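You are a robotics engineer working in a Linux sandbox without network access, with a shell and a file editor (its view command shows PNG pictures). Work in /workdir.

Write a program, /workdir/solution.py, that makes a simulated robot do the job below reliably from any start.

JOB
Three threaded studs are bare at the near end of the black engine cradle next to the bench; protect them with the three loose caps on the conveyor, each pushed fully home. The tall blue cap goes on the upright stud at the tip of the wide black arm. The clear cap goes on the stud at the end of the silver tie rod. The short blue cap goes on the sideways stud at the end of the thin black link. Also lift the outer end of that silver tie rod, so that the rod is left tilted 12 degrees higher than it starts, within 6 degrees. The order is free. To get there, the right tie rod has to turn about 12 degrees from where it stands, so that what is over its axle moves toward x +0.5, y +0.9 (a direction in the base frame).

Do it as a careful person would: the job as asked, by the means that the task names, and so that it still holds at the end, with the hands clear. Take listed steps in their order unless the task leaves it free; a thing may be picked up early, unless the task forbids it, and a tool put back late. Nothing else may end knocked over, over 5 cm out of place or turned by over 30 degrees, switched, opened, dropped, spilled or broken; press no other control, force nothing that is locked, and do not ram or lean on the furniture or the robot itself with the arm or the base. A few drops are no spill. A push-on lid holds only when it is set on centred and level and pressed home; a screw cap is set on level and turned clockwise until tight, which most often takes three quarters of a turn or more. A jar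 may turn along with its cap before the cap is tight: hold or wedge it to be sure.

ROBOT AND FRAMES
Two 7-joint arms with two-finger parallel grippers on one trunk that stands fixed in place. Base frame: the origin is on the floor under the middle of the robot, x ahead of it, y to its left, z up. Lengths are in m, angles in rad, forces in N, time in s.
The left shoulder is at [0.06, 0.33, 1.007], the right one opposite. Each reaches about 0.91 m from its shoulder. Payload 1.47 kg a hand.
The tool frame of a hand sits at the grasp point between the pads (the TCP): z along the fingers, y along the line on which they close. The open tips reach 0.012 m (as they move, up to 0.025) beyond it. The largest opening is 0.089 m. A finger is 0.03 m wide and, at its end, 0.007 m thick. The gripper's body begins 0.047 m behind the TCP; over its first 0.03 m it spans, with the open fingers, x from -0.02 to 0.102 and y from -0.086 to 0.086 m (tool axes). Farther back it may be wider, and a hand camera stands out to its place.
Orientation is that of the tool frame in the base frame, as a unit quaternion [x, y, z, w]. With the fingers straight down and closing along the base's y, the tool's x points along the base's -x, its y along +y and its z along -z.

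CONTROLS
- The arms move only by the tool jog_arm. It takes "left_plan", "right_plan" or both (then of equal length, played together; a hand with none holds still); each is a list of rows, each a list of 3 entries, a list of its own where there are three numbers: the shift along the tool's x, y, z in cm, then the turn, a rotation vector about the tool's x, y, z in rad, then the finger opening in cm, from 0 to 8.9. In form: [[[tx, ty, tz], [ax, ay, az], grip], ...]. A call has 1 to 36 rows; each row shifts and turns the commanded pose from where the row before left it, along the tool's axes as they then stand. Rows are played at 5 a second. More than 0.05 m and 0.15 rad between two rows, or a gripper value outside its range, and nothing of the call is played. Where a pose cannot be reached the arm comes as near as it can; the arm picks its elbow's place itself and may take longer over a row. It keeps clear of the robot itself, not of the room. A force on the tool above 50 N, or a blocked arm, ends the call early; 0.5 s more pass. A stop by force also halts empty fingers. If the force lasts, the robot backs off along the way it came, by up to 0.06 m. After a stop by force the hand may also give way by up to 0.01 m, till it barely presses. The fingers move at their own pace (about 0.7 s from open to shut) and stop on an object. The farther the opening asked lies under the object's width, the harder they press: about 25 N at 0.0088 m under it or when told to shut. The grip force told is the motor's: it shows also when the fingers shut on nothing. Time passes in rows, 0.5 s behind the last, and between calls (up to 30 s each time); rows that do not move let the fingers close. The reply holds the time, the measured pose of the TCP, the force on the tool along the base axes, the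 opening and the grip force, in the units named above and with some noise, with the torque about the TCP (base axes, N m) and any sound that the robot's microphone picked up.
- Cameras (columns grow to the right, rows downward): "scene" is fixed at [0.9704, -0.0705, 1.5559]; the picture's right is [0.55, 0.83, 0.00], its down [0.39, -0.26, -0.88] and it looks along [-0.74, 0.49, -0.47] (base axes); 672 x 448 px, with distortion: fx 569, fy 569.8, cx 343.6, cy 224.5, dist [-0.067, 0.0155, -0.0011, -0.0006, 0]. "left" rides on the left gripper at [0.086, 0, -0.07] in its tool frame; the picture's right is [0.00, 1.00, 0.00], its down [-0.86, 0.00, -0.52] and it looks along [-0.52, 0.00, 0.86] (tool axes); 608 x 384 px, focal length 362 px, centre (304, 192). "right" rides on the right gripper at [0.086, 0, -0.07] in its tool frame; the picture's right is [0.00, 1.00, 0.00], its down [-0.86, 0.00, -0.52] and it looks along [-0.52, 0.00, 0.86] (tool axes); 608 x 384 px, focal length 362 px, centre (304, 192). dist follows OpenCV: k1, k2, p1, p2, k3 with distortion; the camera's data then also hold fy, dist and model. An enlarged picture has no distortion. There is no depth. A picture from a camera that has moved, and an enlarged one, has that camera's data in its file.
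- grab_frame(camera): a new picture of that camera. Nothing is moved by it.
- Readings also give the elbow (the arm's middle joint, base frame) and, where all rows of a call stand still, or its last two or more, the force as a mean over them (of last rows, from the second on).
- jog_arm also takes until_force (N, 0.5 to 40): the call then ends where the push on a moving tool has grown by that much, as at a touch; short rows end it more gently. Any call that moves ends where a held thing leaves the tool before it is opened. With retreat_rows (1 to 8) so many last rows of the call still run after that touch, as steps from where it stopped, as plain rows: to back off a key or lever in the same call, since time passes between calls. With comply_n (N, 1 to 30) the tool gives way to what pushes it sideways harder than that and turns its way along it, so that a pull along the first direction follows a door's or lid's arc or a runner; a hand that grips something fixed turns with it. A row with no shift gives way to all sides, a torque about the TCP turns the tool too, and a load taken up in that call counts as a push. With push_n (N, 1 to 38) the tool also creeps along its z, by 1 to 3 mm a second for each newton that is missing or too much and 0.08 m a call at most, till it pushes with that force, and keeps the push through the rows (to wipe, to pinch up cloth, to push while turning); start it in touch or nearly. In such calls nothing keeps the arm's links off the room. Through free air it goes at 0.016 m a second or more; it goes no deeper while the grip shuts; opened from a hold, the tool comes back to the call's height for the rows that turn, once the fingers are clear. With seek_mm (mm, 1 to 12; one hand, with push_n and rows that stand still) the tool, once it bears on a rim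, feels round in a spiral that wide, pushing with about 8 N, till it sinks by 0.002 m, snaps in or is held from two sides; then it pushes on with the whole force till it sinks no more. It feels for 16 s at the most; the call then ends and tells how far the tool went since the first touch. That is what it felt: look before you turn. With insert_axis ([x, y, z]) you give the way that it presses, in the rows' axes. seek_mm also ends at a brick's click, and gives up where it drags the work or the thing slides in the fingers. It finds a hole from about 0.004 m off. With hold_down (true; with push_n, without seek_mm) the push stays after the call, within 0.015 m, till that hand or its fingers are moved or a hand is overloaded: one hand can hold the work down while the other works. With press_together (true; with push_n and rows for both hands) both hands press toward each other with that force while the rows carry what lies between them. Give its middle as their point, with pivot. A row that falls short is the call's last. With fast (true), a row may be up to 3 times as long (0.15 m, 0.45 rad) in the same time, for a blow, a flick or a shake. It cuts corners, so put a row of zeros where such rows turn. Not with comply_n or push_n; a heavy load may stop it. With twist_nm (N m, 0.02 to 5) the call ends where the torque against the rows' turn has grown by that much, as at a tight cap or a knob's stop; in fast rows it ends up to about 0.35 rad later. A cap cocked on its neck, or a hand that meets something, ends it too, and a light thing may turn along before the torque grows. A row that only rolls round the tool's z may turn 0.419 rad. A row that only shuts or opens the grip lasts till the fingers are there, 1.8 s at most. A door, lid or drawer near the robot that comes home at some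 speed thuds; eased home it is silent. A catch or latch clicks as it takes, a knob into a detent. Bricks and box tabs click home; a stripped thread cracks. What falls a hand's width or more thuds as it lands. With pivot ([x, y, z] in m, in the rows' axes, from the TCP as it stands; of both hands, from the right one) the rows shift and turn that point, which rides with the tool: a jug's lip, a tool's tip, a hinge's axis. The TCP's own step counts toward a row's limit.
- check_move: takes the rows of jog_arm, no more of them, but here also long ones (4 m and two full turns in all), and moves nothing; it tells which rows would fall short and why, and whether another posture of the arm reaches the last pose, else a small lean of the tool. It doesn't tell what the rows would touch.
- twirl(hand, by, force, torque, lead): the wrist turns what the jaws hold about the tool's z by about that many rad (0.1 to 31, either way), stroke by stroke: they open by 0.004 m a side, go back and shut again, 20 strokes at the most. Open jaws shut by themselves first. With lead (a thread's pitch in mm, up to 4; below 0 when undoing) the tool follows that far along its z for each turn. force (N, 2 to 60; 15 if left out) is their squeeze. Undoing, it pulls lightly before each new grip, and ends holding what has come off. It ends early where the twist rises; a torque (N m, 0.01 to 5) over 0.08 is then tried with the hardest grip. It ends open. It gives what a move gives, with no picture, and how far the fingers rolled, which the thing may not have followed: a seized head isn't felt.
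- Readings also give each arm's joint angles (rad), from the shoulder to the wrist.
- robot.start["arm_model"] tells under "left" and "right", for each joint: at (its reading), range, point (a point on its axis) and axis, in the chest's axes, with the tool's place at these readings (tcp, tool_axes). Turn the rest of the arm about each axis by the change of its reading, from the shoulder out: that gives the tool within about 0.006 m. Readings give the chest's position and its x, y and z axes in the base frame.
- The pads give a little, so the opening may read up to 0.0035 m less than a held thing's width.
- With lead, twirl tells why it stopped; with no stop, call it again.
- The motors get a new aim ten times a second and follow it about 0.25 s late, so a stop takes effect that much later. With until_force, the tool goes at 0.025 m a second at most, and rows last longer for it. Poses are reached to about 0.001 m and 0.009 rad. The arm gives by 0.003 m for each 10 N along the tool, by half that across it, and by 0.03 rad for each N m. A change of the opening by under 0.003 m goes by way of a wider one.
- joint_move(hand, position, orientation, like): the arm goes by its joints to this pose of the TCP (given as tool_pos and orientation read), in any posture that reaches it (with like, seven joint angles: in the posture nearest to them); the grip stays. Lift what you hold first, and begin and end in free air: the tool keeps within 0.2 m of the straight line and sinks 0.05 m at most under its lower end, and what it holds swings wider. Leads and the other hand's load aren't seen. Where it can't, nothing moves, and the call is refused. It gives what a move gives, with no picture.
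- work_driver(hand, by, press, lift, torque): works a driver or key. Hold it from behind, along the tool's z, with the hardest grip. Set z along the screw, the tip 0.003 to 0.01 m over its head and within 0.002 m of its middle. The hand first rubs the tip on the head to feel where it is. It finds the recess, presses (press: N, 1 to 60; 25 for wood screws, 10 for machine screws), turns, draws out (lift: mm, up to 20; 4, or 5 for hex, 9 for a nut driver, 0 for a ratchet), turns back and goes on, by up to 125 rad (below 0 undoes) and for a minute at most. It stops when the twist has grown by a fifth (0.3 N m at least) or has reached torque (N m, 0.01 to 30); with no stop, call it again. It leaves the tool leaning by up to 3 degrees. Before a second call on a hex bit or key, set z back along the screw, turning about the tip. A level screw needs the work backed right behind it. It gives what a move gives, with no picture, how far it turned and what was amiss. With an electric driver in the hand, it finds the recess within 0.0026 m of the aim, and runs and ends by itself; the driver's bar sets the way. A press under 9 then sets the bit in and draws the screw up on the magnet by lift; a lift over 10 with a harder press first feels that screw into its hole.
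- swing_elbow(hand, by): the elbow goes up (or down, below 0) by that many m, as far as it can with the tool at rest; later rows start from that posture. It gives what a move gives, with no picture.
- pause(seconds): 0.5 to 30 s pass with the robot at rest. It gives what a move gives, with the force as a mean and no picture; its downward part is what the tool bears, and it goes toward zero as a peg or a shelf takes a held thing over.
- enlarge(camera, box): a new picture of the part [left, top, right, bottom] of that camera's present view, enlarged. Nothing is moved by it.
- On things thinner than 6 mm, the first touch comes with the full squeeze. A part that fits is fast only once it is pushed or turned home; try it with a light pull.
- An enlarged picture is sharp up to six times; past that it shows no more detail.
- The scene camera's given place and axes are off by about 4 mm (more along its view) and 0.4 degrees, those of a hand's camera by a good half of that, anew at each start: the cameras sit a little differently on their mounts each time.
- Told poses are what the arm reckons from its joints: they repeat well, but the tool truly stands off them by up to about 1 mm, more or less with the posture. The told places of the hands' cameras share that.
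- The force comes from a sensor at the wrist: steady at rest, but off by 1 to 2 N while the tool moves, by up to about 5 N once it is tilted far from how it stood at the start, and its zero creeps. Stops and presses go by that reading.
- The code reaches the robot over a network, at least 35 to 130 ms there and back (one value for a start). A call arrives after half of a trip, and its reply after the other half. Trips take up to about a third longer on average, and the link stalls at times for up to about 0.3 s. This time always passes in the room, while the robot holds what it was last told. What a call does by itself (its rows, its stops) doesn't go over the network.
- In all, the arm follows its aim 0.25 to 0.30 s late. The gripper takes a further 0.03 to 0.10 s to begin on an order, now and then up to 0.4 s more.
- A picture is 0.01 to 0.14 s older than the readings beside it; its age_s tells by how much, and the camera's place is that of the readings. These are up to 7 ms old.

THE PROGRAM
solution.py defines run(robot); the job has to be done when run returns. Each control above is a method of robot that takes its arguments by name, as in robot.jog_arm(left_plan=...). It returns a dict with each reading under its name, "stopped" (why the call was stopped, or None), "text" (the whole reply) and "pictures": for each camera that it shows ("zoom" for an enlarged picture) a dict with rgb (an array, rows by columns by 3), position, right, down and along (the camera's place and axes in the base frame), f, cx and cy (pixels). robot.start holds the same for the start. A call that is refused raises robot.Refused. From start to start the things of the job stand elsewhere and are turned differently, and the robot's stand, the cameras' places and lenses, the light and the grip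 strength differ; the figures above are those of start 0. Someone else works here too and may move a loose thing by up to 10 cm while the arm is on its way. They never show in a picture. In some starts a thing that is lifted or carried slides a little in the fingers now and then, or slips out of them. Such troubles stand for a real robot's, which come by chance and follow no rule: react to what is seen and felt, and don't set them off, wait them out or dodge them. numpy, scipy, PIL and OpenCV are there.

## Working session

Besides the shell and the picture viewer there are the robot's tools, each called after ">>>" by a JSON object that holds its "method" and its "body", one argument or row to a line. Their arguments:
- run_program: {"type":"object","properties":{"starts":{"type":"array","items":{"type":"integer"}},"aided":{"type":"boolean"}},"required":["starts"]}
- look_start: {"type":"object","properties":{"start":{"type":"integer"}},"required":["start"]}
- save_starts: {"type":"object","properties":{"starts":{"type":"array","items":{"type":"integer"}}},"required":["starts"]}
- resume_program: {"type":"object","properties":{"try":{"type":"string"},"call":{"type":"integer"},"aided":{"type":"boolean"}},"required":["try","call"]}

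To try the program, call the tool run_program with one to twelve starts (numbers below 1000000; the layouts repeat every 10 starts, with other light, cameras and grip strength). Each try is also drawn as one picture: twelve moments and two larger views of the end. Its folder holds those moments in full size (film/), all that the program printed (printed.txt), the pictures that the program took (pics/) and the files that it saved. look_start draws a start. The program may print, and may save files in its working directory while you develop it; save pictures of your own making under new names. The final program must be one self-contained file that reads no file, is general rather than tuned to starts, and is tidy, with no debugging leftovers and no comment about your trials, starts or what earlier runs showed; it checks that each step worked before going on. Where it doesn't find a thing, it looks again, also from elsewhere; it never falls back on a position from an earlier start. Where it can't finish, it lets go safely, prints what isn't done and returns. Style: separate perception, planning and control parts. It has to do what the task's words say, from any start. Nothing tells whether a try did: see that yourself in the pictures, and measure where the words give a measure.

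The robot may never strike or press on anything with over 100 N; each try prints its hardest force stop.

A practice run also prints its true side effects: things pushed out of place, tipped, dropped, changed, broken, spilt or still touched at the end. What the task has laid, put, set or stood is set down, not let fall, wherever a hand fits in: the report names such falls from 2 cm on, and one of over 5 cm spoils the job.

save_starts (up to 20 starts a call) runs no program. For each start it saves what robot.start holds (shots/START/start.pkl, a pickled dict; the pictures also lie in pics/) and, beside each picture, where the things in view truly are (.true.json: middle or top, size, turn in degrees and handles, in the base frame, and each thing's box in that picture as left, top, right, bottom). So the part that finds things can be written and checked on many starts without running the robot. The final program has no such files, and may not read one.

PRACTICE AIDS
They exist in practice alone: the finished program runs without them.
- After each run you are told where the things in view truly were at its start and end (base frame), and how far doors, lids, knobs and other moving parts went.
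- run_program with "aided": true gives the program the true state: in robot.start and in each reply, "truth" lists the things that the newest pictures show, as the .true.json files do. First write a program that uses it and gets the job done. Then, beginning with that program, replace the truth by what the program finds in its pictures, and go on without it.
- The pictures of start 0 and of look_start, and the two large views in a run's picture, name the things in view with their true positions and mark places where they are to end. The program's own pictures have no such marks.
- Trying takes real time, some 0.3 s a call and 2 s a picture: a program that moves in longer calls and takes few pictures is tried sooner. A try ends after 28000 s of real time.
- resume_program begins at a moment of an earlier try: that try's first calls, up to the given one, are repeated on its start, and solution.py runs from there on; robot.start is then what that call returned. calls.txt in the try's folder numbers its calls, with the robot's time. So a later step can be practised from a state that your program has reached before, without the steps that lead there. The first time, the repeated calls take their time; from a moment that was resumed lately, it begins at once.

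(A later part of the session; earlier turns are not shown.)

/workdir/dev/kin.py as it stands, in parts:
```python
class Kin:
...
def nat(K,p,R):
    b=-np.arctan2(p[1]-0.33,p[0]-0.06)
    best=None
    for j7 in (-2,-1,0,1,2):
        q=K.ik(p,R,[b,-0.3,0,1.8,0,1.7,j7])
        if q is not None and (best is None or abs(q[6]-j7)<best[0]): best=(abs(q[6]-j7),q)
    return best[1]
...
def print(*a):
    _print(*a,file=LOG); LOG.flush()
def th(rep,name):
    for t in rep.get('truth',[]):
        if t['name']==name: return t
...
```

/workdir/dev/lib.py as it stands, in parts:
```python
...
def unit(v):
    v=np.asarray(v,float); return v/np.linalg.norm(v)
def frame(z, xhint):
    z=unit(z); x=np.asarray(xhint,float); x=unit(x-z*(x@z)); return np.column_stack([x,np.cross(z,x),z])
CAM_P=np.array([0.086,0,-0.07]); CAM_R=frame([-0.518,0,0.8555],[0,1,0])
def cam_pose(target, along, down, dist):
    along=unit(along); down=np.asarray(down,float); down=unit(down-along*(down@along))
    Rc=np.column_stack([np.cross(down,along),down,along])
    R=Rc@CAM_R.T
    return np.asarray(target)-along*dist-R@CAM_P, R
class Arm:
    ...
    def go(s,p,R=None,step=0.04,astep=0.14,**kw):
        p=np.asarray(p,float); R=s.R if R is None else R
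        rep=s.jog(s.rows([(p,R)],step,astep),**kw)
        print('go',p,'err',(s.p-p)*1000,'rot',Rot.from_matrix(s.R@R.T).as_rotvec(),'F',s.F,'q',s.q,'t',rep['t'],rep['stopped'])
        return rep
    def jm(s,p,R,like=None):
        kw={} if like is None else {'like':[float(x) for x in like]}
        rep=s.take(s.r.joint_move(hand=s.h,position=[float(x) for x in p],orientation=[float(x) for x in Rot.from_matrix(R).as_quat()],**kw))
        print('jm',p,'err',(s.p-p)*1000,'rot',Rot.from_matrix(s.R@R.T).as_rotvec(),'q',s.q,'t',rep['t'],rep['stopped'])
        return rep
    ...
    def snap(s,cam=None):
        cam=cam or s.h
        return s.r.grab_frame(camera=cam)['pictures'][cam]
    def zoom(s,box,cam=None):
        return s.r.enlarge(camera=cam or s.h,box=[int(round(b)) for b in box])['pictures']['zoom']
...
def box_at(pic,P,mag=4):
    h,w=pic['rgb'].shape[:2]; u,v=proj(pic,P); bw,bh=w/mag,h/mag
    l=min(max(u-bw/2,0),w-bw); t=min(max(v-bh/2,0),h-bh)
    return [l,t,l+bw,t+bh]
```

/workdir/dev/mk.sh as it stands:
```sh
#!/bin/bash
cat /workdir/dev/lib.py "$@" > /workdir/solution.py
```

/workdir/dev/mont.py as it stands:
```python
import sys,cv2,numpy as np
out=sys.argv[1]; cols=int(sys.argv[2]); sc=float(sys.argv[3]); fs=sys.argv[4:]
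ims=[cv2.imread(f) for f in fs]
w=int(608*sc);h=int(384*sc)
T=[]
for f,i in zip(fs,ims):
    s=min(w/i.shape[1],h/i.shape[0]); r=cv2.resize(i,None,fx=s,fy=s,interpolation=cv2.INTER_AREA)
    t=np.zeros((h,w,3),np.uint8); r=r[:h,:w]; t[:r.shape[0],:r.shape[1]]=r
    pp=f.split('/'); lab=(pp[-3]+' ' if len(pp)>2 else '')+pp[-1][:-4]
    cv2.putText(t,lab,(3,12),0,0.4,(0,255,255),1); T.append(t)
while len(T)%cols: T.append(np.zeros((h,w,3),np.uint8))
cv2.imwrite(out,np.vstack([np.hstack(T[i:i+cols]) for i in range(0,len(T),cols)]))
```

```bash
cd /workdir/dev
cat > e7.py <<'EOF'
def view(K,target,along,dist,q0):
    along=unit(along)
    best=None
    for roll in np.radians([0,30,-30,60,-60,90,-90]):
        dn=np.array([0,0,1.])-along*along[2]; dn=unit(dn)
        dn=Rot.from_rotvec(along*roll).apply(dn)
        p,R=cam_pose(target,along,dn,dist)
        try: q=nat(K,p,R)
        except Exception: continue
        if abs(q[6])<2.7: return p,R,q
def al(az,el):
    az,el=np.radians([az,el]); return -np.array([np.cos(az)*np.cos(el),np.sin(az)*np.cos(el),np.sin(el)])
VIEWS=[('S',[0.42,0.62,0.98],-110,55,0.48,1),('S',[0.42,0.60,0.98],50,75,0.42,1),
 ('B',[0.575,0.533,1.062],-120,35,0.24,2.2),('B',[0.575,0.533,1.062],150,38,0.24,2.2),('B',[0.575,0.533,1.062],-75,30,0.22,2.2),
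 ('T',[0.41,0.593,0.959],-10,52,0.28,2.5),('T',[0.41,0.593,0.959],100,62,0.28,2.5),('T',[0.41,0.593,0.959],160,45,0.28,2.5),
 ('L',[0.277,0.673,0.987],-15,55,0.27,2.5),('L',[0.277,0.673,0.987],-150,55,0.25,2.5),('L',[0.277,0.673,0.987],-90,60,0.25,2.5),
 ('C',[0.327,0.30,0.81],0,45,0.33,1),('C',[0.327,0.30,0.81],-50,55,0.36,1),('C',[0.327,0.30,0.81],40,70,0.36,1)]
def run(robot):
    r=Arm(robot,'right'); r.go([0.28,-0.15,1.35])
    a=Arm(robot); K=Kin(robot.start)
    dy=np.array([0,round(th(robot.start,'right ball joint stud')['pivot'][1]-0.533,3),0])
    a.jm([0.42,0.33,1.27],frame([0,0,-1],[0,-1,0]),nat(K,np.array([0.42,0.33,1.27]),frame([0,0,-1],[0,-1,0])))
    out=[]
    for tag,P,az,el,dist,mag in VIEWS:
        P=np.array(P)+(dy if tag in 'BTL' else 0)
        p,R,q=view(K,P,al(az,el),dist,a.q)
        if a.p[2]<1.19 and a.p[1]>0.4: a.go([a.p[0],a.p[1],1.2])
        if p[2]<1.19 and tag!='C':
            hi=np.array([p[0],p[1],1.2]); a.jm(hi,R,nat(K,hi,R)); rep=a.go(p,R)
        else:
            if tag=='C' and a.p[1]>0.4: a.go([0.42,0.33,1.2])
            rep=a.jm(p,R,q)
        if mag==1: pic=a.snap()
        else: pic=a.zoom([304-304/mag,192-192/mag,304+304/mag,192+192/mag])
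        out.append((tag,pic,a.p,a.R))
        if tag=='C':
            if az==0:
                for y in (0.22,0.32,0.42): out.append(('Cz',a.zoom(box_at(pic,np.array([0.327,y,0.81])+dy,3)),a.p,a.R))
            else: out.append(('C2',a.zoom(box_at(pic,[0.327,0.30,0.81],1.6)),a.p,a.R))
    pickle.dump((dy,out),open('views.pkl','wb'))
EOF
./mk.sh kin.py e7.py; python3 - <<'EOF'
import os; os.chdir('/workdir/dev')
exec(open('../solution.py').read()); print=_print
st=pickle.load(open('../shots/1/start.pkl','rb')); K=Kin(st)
for tag,P,az,el,dist,mag in VIEWS:
    p,R,q=view(K,np.array(P),al(az,el),dist,None); print(tag,az,el,'tcp',p.round(3),'cam',(p+R@CAM_P).round(3),'z',R[:,2].round(2),q.round(2))
EOF
```

```text
S -110 55 tcp [0.357 0.446 1.309] cam [0.326 0.361 1.373] z [ 0.02  0.06 -1.  ] [-0.32 -0.23 -0.    1.24 -0.06  2.09 -2.28]
S 50 75 tcp [0.449 0.635 1.294] cam [0.49  0.683 1.386] z [ 0.18  0.21 -0.96] [-0.67  0.09  0.05  1.04 -0.07  1.74  0.23]
B -120 35 tcp [0.53  0.455 1.17 ] cam [0.477 0.363 1.2  ] z [ 0.2   0.35 -0.91] [-0.21 -0.16  0.09  1.74 -0.32  1.32 -2.17]
B 150 38 tcp [0.502 0.575 1.175] cam [0.411 0.628 1.21 ] z [ 0.31 -0.18 -0.93] [-0.53  0.   -0.13  1.51  0.34  1.49  1.95]
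B -75 30 tcp [0.596 0.454 1.152] cam [0.624 0.349 1.172] z [-0.12  0.47 -0.88] [-0.1   0.4   0.14  1.06 -0.55  1.82 -1.37]
T -10 52 tcp [0.488 0.579 1.12 ] cam [0.58  0.563 1.18 ] z [-0.12  0.02 -0.99] [-0.55  0.17  0.07  1.38 -0.08  1.69 -0.66]
T 100 62 tcp [0.401 0.642 1.132] cam [0.387 0.722 1.206] z [-0.01  0.05 -1.  ] [-0.74 -0.06  0.02  1.64 -0.05  1.53  1.03]
T 160 45 tcp [0.318 0.626 1.11 ] cam [0.224 0.661 1.157] z [ 0.22 -0.08 -0.97] [-0.85 -0.34 -0.12  2.01  0.2   1.42  1.81]
L -15 55 tcp [0.339 0.656 1.144] cam [0.427 0.633 1.208] z [-0.06  0.02 -1.  ] [-0.84 -0.11  0.01  1.64 -0.06  1.63 -1.09]
L -150 55 tcp [0.231 0.647 1.128] cam [0.153 0.601 1.192] z [ 0.06  0.03 -1.  ] [-1.16 -0.43  0.05  2.01  0.06  1.51  2.54]
L -90 60 tcp [0.277 0.633 1.132] cam [0.277 0.548 1.204] z [ 0.   -0.02 -1.  ] [-0.88 -0.32 -0.06  1.89 -0.01  1.59 -2.51]
C 0 45 tcp [0.46  0.3   0.996] cam [0.56  0.3   1.043] z [-0.24  0.   -0.97] [ 0.06 -0.05  0.    1.98  0.02  1.45  0.06]
C -50 55 tcp [0.402 0.211 1.041] cam [0.46  0.142 1.105] z [-0.04  0.05 -1.  ] [ 0.27 -0.35  0.07  2.17 -0.01  1.38 -0.53]
C 40 70 tcp [0.367 0.334 1.063] cam [0.421 0.379 1.148] z [ 0.15  0.12 -0.98] [ 0.05 -0.72  0.03  2.42 -0.12  1.3   0.79]
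```

>>> {"method": "run_program", "body": {
  "starts": [0,3,6,7,9,11],
  "aided": true
}}

```text
start 0: the program ran to its end; ended at 77 s after 54 calls; force stops 0; side effects: none; picture: runs/009_start0/film.png
truly, at the start (base frame, m): right ball joint stud middle [0.575, 0.533, 1.043], turned to -0.0 degrees (shut -180.0, open 180.0); right tie rod stud middle [0.411, 0.598, 0.954], turned to 0.0 degrees (shut -180.0, open 180.0); right link stud middle [0.278, 0.683, 0.989], turned to 0.0 degrees (shut -180.0, open 180.0); right tie rod middle [0.443, 0.674, 0.98], turned to -0.1 degrees (shut 0.0, open 20.0)
truly, at the end (base frame, m): right ball joint stud middle [0.575, 0.533, 1.043], turned to -0.0 degrees (shut -180.0, open 180.0); right tie rod stud middle [0.411, 0.598, 0.954], turned to 0.0 degrees (shut -180.0, open 180.0); right link stud middle [0.278, 0.683, 0.989], turned to 0.0 degrees (shut -180.0, open 180.0); right tie rod middle [0.443, 0.674, 0.98], turned to -0.1 degrees (shut 0.0, open 20.0); tie rod cap middle [0.327, 0.32, 0.811], turned -90.0 degrees; ball joint cap middle [0.327, 0.22, 0.814], turned -90.0 degrees; short link cap middle [0.327, 0.42, 0.799], turned -90.0 degrees; right stabiliser link middle [0.398, 0.704, 1.046], turned to -0.0 degrees (shut 0.0, open 70.0); right control arm middle [0.564, 0.725, 1.018], turned to -0.1 degrees (shut 0.0, open 14.0)
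truly, parts that move: right ball joint stud turns from -180 (shut) to 180 (open) degrees: -0 at the start, -0 to -0 on the way, -0 at the end; right tie rod stud turns from -180 (shut) to 180 (open) degrees: 0 at the start, 0 to 0 on the way, 0 at the end; right link stud turns from -180 (shut) to 180 (open) degrees: 0 at the start, 0 to 0 on the way, 0 at the end; right tie rod turns from 0 (shut) to 20 (open) degrees: -0.1 at the start, -0.1 to -0.1 on the way, -0.1 at the end; right stabiliser link turns from 0 (shut) to 70 (open) degrees: -0 at the start, -0 to -0 on the way, -0 at the end; right control arm turns from 0 (shut) to 14 (open) degrees: -0.1 at the start, -0.1 to -0.1 on the way, -0.1 at the end

start 3: the program ran to its end; ended at 80 s after 54 calls; force stops 0; side effects: none; picture: runs/009_start3/film.png
truly, at the start (base frame, m): right ball joint stud middle [0.575, 0.533, 1.043], turned to -0.0 degrees (shut -180.0, open 180.0); right tie rod stud middle [0.411, 0.598, 0.954], turned to 0.0 degrees (shut -180.0, open 180.0); right link stud middle [0.278, 0.683, 0.989], turned to 0.0 degrees (shut -180.0, open 180.0); right tie rod middle [0.443, 0.674, 0.98], turned to -0.1 degrees (shut 0.0, open 20.0); right stabiliser link middle [0.398, 0.704, 1.046], turned to -0.0 degrees (shut 0.0, open 70.0); right control arm middle [0.564, 0.725, 1.018], turned to -0.1 degrees (shut 0.0, open 14.0)
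truly, at the end (base frame, m): right ball joint stud middle [0.575, 0.533, 1.043], turned to -0.0 degrees (shut -180.0, open 180.0); right tie rod stud middle [0.411, 0.598, 0.954], turned to 0.0 degrees (shut -180.0, open 180.0); right link stud middle [0.278, 0.683, 0.989], turned to 0.0 degrees (shut -180.0, open 180.0); right tie rod middle [0.443, 0.674, 0.98], turned to -0.1 degrees (shut 0.0, open 20.0); tie rod cap middle [0.327, 0.32, 0.811], turned -90.0 degrees; ball joint cap middle [0.327, 0.22, 0.814], turned -90.0 degrees; short link cap middle [0.327, 0.42, 0.799], turned -90.0 degrees; right stabiliser link middle [0.398, 0.704, 1.046], turned to -0.0 degrees (shut 0.0, open 70.0); right control arm middle [0.564, 0.725, 1.018], turned to -0.1 degrees (shut 0.0, open 14.0)
truly, parts that move: right ball joint stud turns from -180 (shut) to 180 (open) degrees: -0 at the start, -0 to -0 on the way, -0 at the end; right tie rod stud turns from -180 (shut) to 180 (open) degrees: 0 at the start, 0 to 0 on the way, 0 at the end; right link stud turns from -180 (shut) to 180 (open) degrees: 0 at the start, 0 to 0 on the way, 0 at the end; right tie rod turns from 0 (shut) to 20 (open) degrees: -0.1 at the start, -0.1 to -0.1 on the way, -0.1 at the end; right stabiliser link turns from 0 (shut) to 70 (open) degrees: -0 at the start, -0 to -0 on the way, -0 at the end; right control arm turns from 0 (shut) to 14 (open) degrees: -0.1 at the start, -0.1 to -0.1 on the way, -0.1 at the end

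start 6: the program ran to its end; ended at 79 s after 54 calls; force stops 0; side effects: none; picture: runs/009_start6/film.png
truly, at the start (base frame, m): right ball joint stud middle [0.575, 0.483, 1.043], turned to -0.0 degrees (shut -180.0, open 180.0); right tie rod stud middle [0.411, 0.548, 0.954], turned to 0.0 degrees (shut -180.0, open 180.0); right link stud middle [0.278, 0.633, 0.989], turned to 0.0 degrees (shut -180.0, open 180.0); right tie rod middle [0.443, 0.624, 0.98], turned to -0.1 degrees (shut 0.0, open 20.0); right stabiliser link middle [0.398, 0.654, 1.046], turned to -0.0 degrees (shut 0.0, open 70.0); right control arm middle [0.564, 0.675, 1.018], turned to -0.1 degrees (shut 0.0, open 14.0)
truly, at the end (base frame, m): right ball joint stud middle [0.575, 0.483, 1.043], turned to -0.0 degrees (shut -180.0, open 180.0); right tie rod stud middle [0.411, 0.548, 0.954], turned to 0.0 degrees (shut -180.0, open 180.0); right link stud middle [0.278, 0.633, 0.989], turned to 0.0 degrees (shut -180.0, open 180.0); right tie rod middle [0.443, 0.624, 0.98], turned to -0.1 degrees (shut 0.0, open 20.0); tie rod cap middle [0.327, 0.27, 0.811], turned -90.0 degrees; short link cap middle [0.327, 0.37, 0.799], turned -90.0 degrees; ball joint cap middle [0.327, 0.17, 0.814], turned -90.0 degrees; right stabiliser link middle [0.398, 0.654, 1.046], turned to -0.0 degrees (shut 0.0, open 70.0); right control arm middle [0.564, 0.675, 1.018], turned to -0.1 degrees (shut 0.0, open 14.0)
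truly, parts that move: right ball joint stud turns from -180 (shut) to 180 (open) degrees: -0 at the start, -0 to -0 on the way, -0 at the end; right tie rod stud turns from -180 (shut) to 180 (open) degrees: 0 at the start, 0 to 0 on the way, 0 at the end; right link stud turns from -180 (shut) to 180 (open) degrees: 0 at the start, 0 to 0 on the way, 0 at the end; right tie rod turns from 0 (shut) to 20 (open) degrees: -0.1 at the start, -0.1 to -0.1 on the way, -0.1 at the end; right stabiliser link turns from 0 (shut) to 70 (open) degrees: -0 at the start, -0 to -0 on the way, -0 at the end; right control arm turns from 0 (shut) to 14 (open) degrees: -0.1 at the start, -0.1 to -0.1 on the way, -0.1 at the end

start 7: the program ran to its end; ended at 76 s after 54 calls; force stops 0; side effects: none; picture: runs/009_start7/film.png
truly, at the start (base frame, m): right ball joint stud middle [0.575, 0.483, 1.043], turned to -0.0 degrees (shut -180.0, open 180.0); right tie rod stud middle [0.411, 0.548, 0.954], turned to 0.0 degrees (shut -180.0, open 180.0); right link stud middle [0.278, 0.633, 0.989], turned to 0.0 degrees (shut -180.0, open 180.0); right tie rod middle [0.443, 0.624, 0.98], turned to -0.1 degrees (shut 0.0, open 20.0); right stabiliser link middle [0.398, 0.654, 1.046], turned to -0.0 degrees (shut 0.0, open 70.0)
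truly, at the end (base frame, m): right ball joint stud middle [0.575, 0.483, 1.043], turned to -0.0 degrees (shut -180.0, open 180.0); right tie rod stud middle [0.411, 0.548, 0.954], turned to 0.0 degrees (shut -180.0, open 180.0); right link stud middle [0.278, 0.633, 0.989], turned to 0.0 degrees (shut -180.0, open 180.0); right tie rod middle [0.443, 0.624, 0.98], turned to -0.1 degrees (shut 0.0, open 20.0); tie rod cap middle [0.327, 0.27, 0.811], turned -90.0 degrees; short link cap middle [0.327, 0.37, 0.799], turned -90.0 degrees; ball joint cap middle [0.327, 0.17, 0.814], turned -90.0 degrees; right stabiliser link middle [0.398, 0.654, 1.046], turned to -0.0 degrees (shut 0.0, open 70.0); right control arm middle [0.564, 0.675, 1.018], turned to -0.1 degrees (shut 0.0, open 14.0)
truly, parts that move: right ball joint stud turns from -180 (shut) to 180 (open) degrees: -0 at the start, -0 to -0 on the way, -0 at the end; right tie rod stud turns from -180 (shut) to 180 (open) degrees: 0 at the start, 0 to 0 on the way, 0 at the end; right link stud turns from -180 (shut) to 180 (open) degrees: 0 at the start, 0 to 0 on the way, 0 at the end; right tie rod turns from 0 (shut) to 20 (open) degrees: -0.1 at the start, -0.1 to -0.1 on the way, -0.1 at the end; right stabiliser link turns from 0 (shut) to 70 (open) degrees: -0 at the start, -0 to -0 on the way, -0 at the end; right control arm turns from 0 (shut) to 14 (open) degrees: -0.1 at the start, -0.1 to -0.1 on the way, -0.1 at the end

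start 9: the program ran to its end; ended at 80 s after 54 calls; force stops 0; side effects: none; picture: runs/009_start9/film.png
truly, at the start (base frame, m): right ball joint stud middle [0.575, 0.533, 1.043], turned to -0.0 degrees (shut -180.0, open 180.0); right tie rod stud middle [0.411, 0.598, 0.954], turned to 0.0 degrees (shut -180.0, open 180.0); right link stud middle [0.278, 0.683, 0.989], turned to 0.0 degrees (shut -180.0, open 180.0); right tie rod middle [0.443, 0.674, 0.98], turned to -0.1 degrees (shut 0.0, open 20.0); sheet clip lever middle [-0.003, 0.674, 1.341], turned to -0.0 degrees (shut 0.0, open 20.0); right stabiliser link middle [0.398, 0.704, 1.046], turned to -0.0 degrees (shut 0.0, open 70.0); right control arm middle [0.564, 0.725, 1.018], turned to -0.1 degrees (shut 0.0, open 14.0)
truly, at the end (base frame, m): right ball joint stud middle [0.575, 0.533, 1.043], turned to -0.0 degrees (shut -180.0, open 180.0); right tie rod stud middle [0.411, 0.598, 0.954], turned to 0.0 degrees (shut -180.0, open 180.0); right link stud middle [0.278, 0.683, 0.989], turned to 0.0 degrees (shut -180.0, open 180.0); right tie rod middle [0.443, 0.674, 0.98], turned to -0.1 degrees (shut 0.0, open 20.0); tie rod cap middle [0.327, 0.32, 0.811], turned -90.0 degrees; ball joint cap middle [0.327, 0.22, 0.814], turned -90.0 degrees; short link cap middle [0.327, 0.42, 0.799], turned -90.0 degrees; right stabiliser link middle [0.398, 0.704, 1.046], turned to -0.0 degrees (shut 0.0, open 70.0); right control arm middle [0.564, 0.725, 1.018], turned to -0.1 degrees (shut 0.0, open 14.0)
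truly, parts that move: right ball joint stud turns from -180 (shut) to 180 (open) degrees: -0 at the start, -0 to -0 on the way, -0 at the end; right tie rod stud turns from -180 (shut) to 180 (open) degrees: 0 at the start, 0 to 0 on the way, 0 at the end; right link stud turns from -180 (shut) to 180 (open) degrees: 0 at the start, 0 to 0 on the way, 0 at the end; right tie rod turns from 0 (shut) to 20 (open) degrees: -0.1 at the start, -0.1 to -0.1 on the way, -0.1 at the end; sheet clip lever turns from 0 (shut) to 20 (open) degrees: -0 at the start, -0 to -0 on the way, -0 at the end; right stabiliser link turns from 0 (shut) to 70 (open) degrees: -0 at the start, -0 to -0 on the way, -0 at the end; right control arm turns from 0 (shut) to 14 (open) degrees: -0.1 at the start, -0.1 to -0.1 on the way, -0.1 at the end

start 11: the program ran to its end; ended at 79 s after 54 calls; force stops 0; side effects: none; picture: runs/009_start11/film.png
truly, at the start (base frame, m): right ball joint stud middle [0.575, 0.533, 1.043], turned to -0.0 degrees (shut -180.0, open 180.0); right tie rod stud middle [0.411, 0.598, 0.954], turned to 0.0 degrees (shut -180.0, open 180.0); right link stud middle [0.278, 0.683, 0.989], turned to 0.0 degrees (shut -180.0, open 180.0); right tie rod middle [0.443, 0.674, 0.98], turned to -0.1 degrees (shut 0.0, open 20.0); right stabiliser link middle [0.398, 0.704, 1.046], turned to -0.0 degrees (shut 0.0, open 70.0); right control arm middle [0.564, 0.725, 1.018], turned to -0.1 degrees (shut 0.0, open 14.0)
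truly, at the end (base frame, m): right ball joint stud middle [0.575, 0.533, 1.043], turned to -0.0 degrees (shut -180.0, open 180.0); right tie rod stud middle [0.411, 0.598, 0.954], turned to 0.0 degrees (shut -180.0, open 180.0); right link stud middle [0.278, 0.683, 0.989], turned to 0.0 degrees (shut -180.0, open 180.0); right tie rod middle [0.443, 0.674, 0.98], turned to -0.1 degrees (shut 0.0, open 20.0); tie rod cap middle [0.327, 0.32, 0.811], turned -90.0 degrees; ball joint cap middle [0.327, 0.22, 0.814], turned -90.0 degrees; short link cap middle [0.327, 0.42, 0.799], turned -90.0 degrees; right stabiliser link middle [0.398, 0.704, 1.046], turned to -0.0 degrees (shut 0.0, open 70.0); right control arm middle [0.564, 0.725, 1.018], turned to -0.1 degrees (shut 0.0, open 14.0)
truly, parts that move: right ball joint stud turns from -180 (shut) to 180 (open) degrees: -0 at the start, -0 to -0 on the way, -0 at the end; right tie rod stud turns from -180 (shut) to 180 (open) degrees: 0 at the start, 0 to 0 on the way, 0 at the end; right link stud turns from -180 (shut) to 180 (open) degrees: 0 at the start, 0 to 0 on the way, 0 at the end; right tie rod turns from 0 (shut) to 20 (open) degrees: -0.1 at the start, -0.1 to -0.1 on the way, -0.1 at the end; right stabiliser link turns from 0 (shut) to 70 (open) degrees: -0 at the start, -0 to -0 on the way, -0 at the end; right control arm turns from 0 (shut) to 14 (open) degrees: -0.1 at the start, -0.1 to -0.1 on the way, -0.1 at the end; sheet clip lever turns from 0 (shut) to 20 (open) degrees: -0 at the start, -0 to -0 on the way, -0 at the end
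```

```bash
cd /workdir/runs; grep -c "stopped" 009_start*/log.txt; cd 009_start3/pics; python3 /workdir/dev/mont.py /workdir/pics/a.png 4 0.7 $(ls *.png | tail -n +4)
```

```text
009_start0/log.txt:0
009_start11/log.txt:0
009_start3/log.txt:0
009_start6/log.txt:0
009_start7/log.txt:0
009_start9/log.txt:0
```

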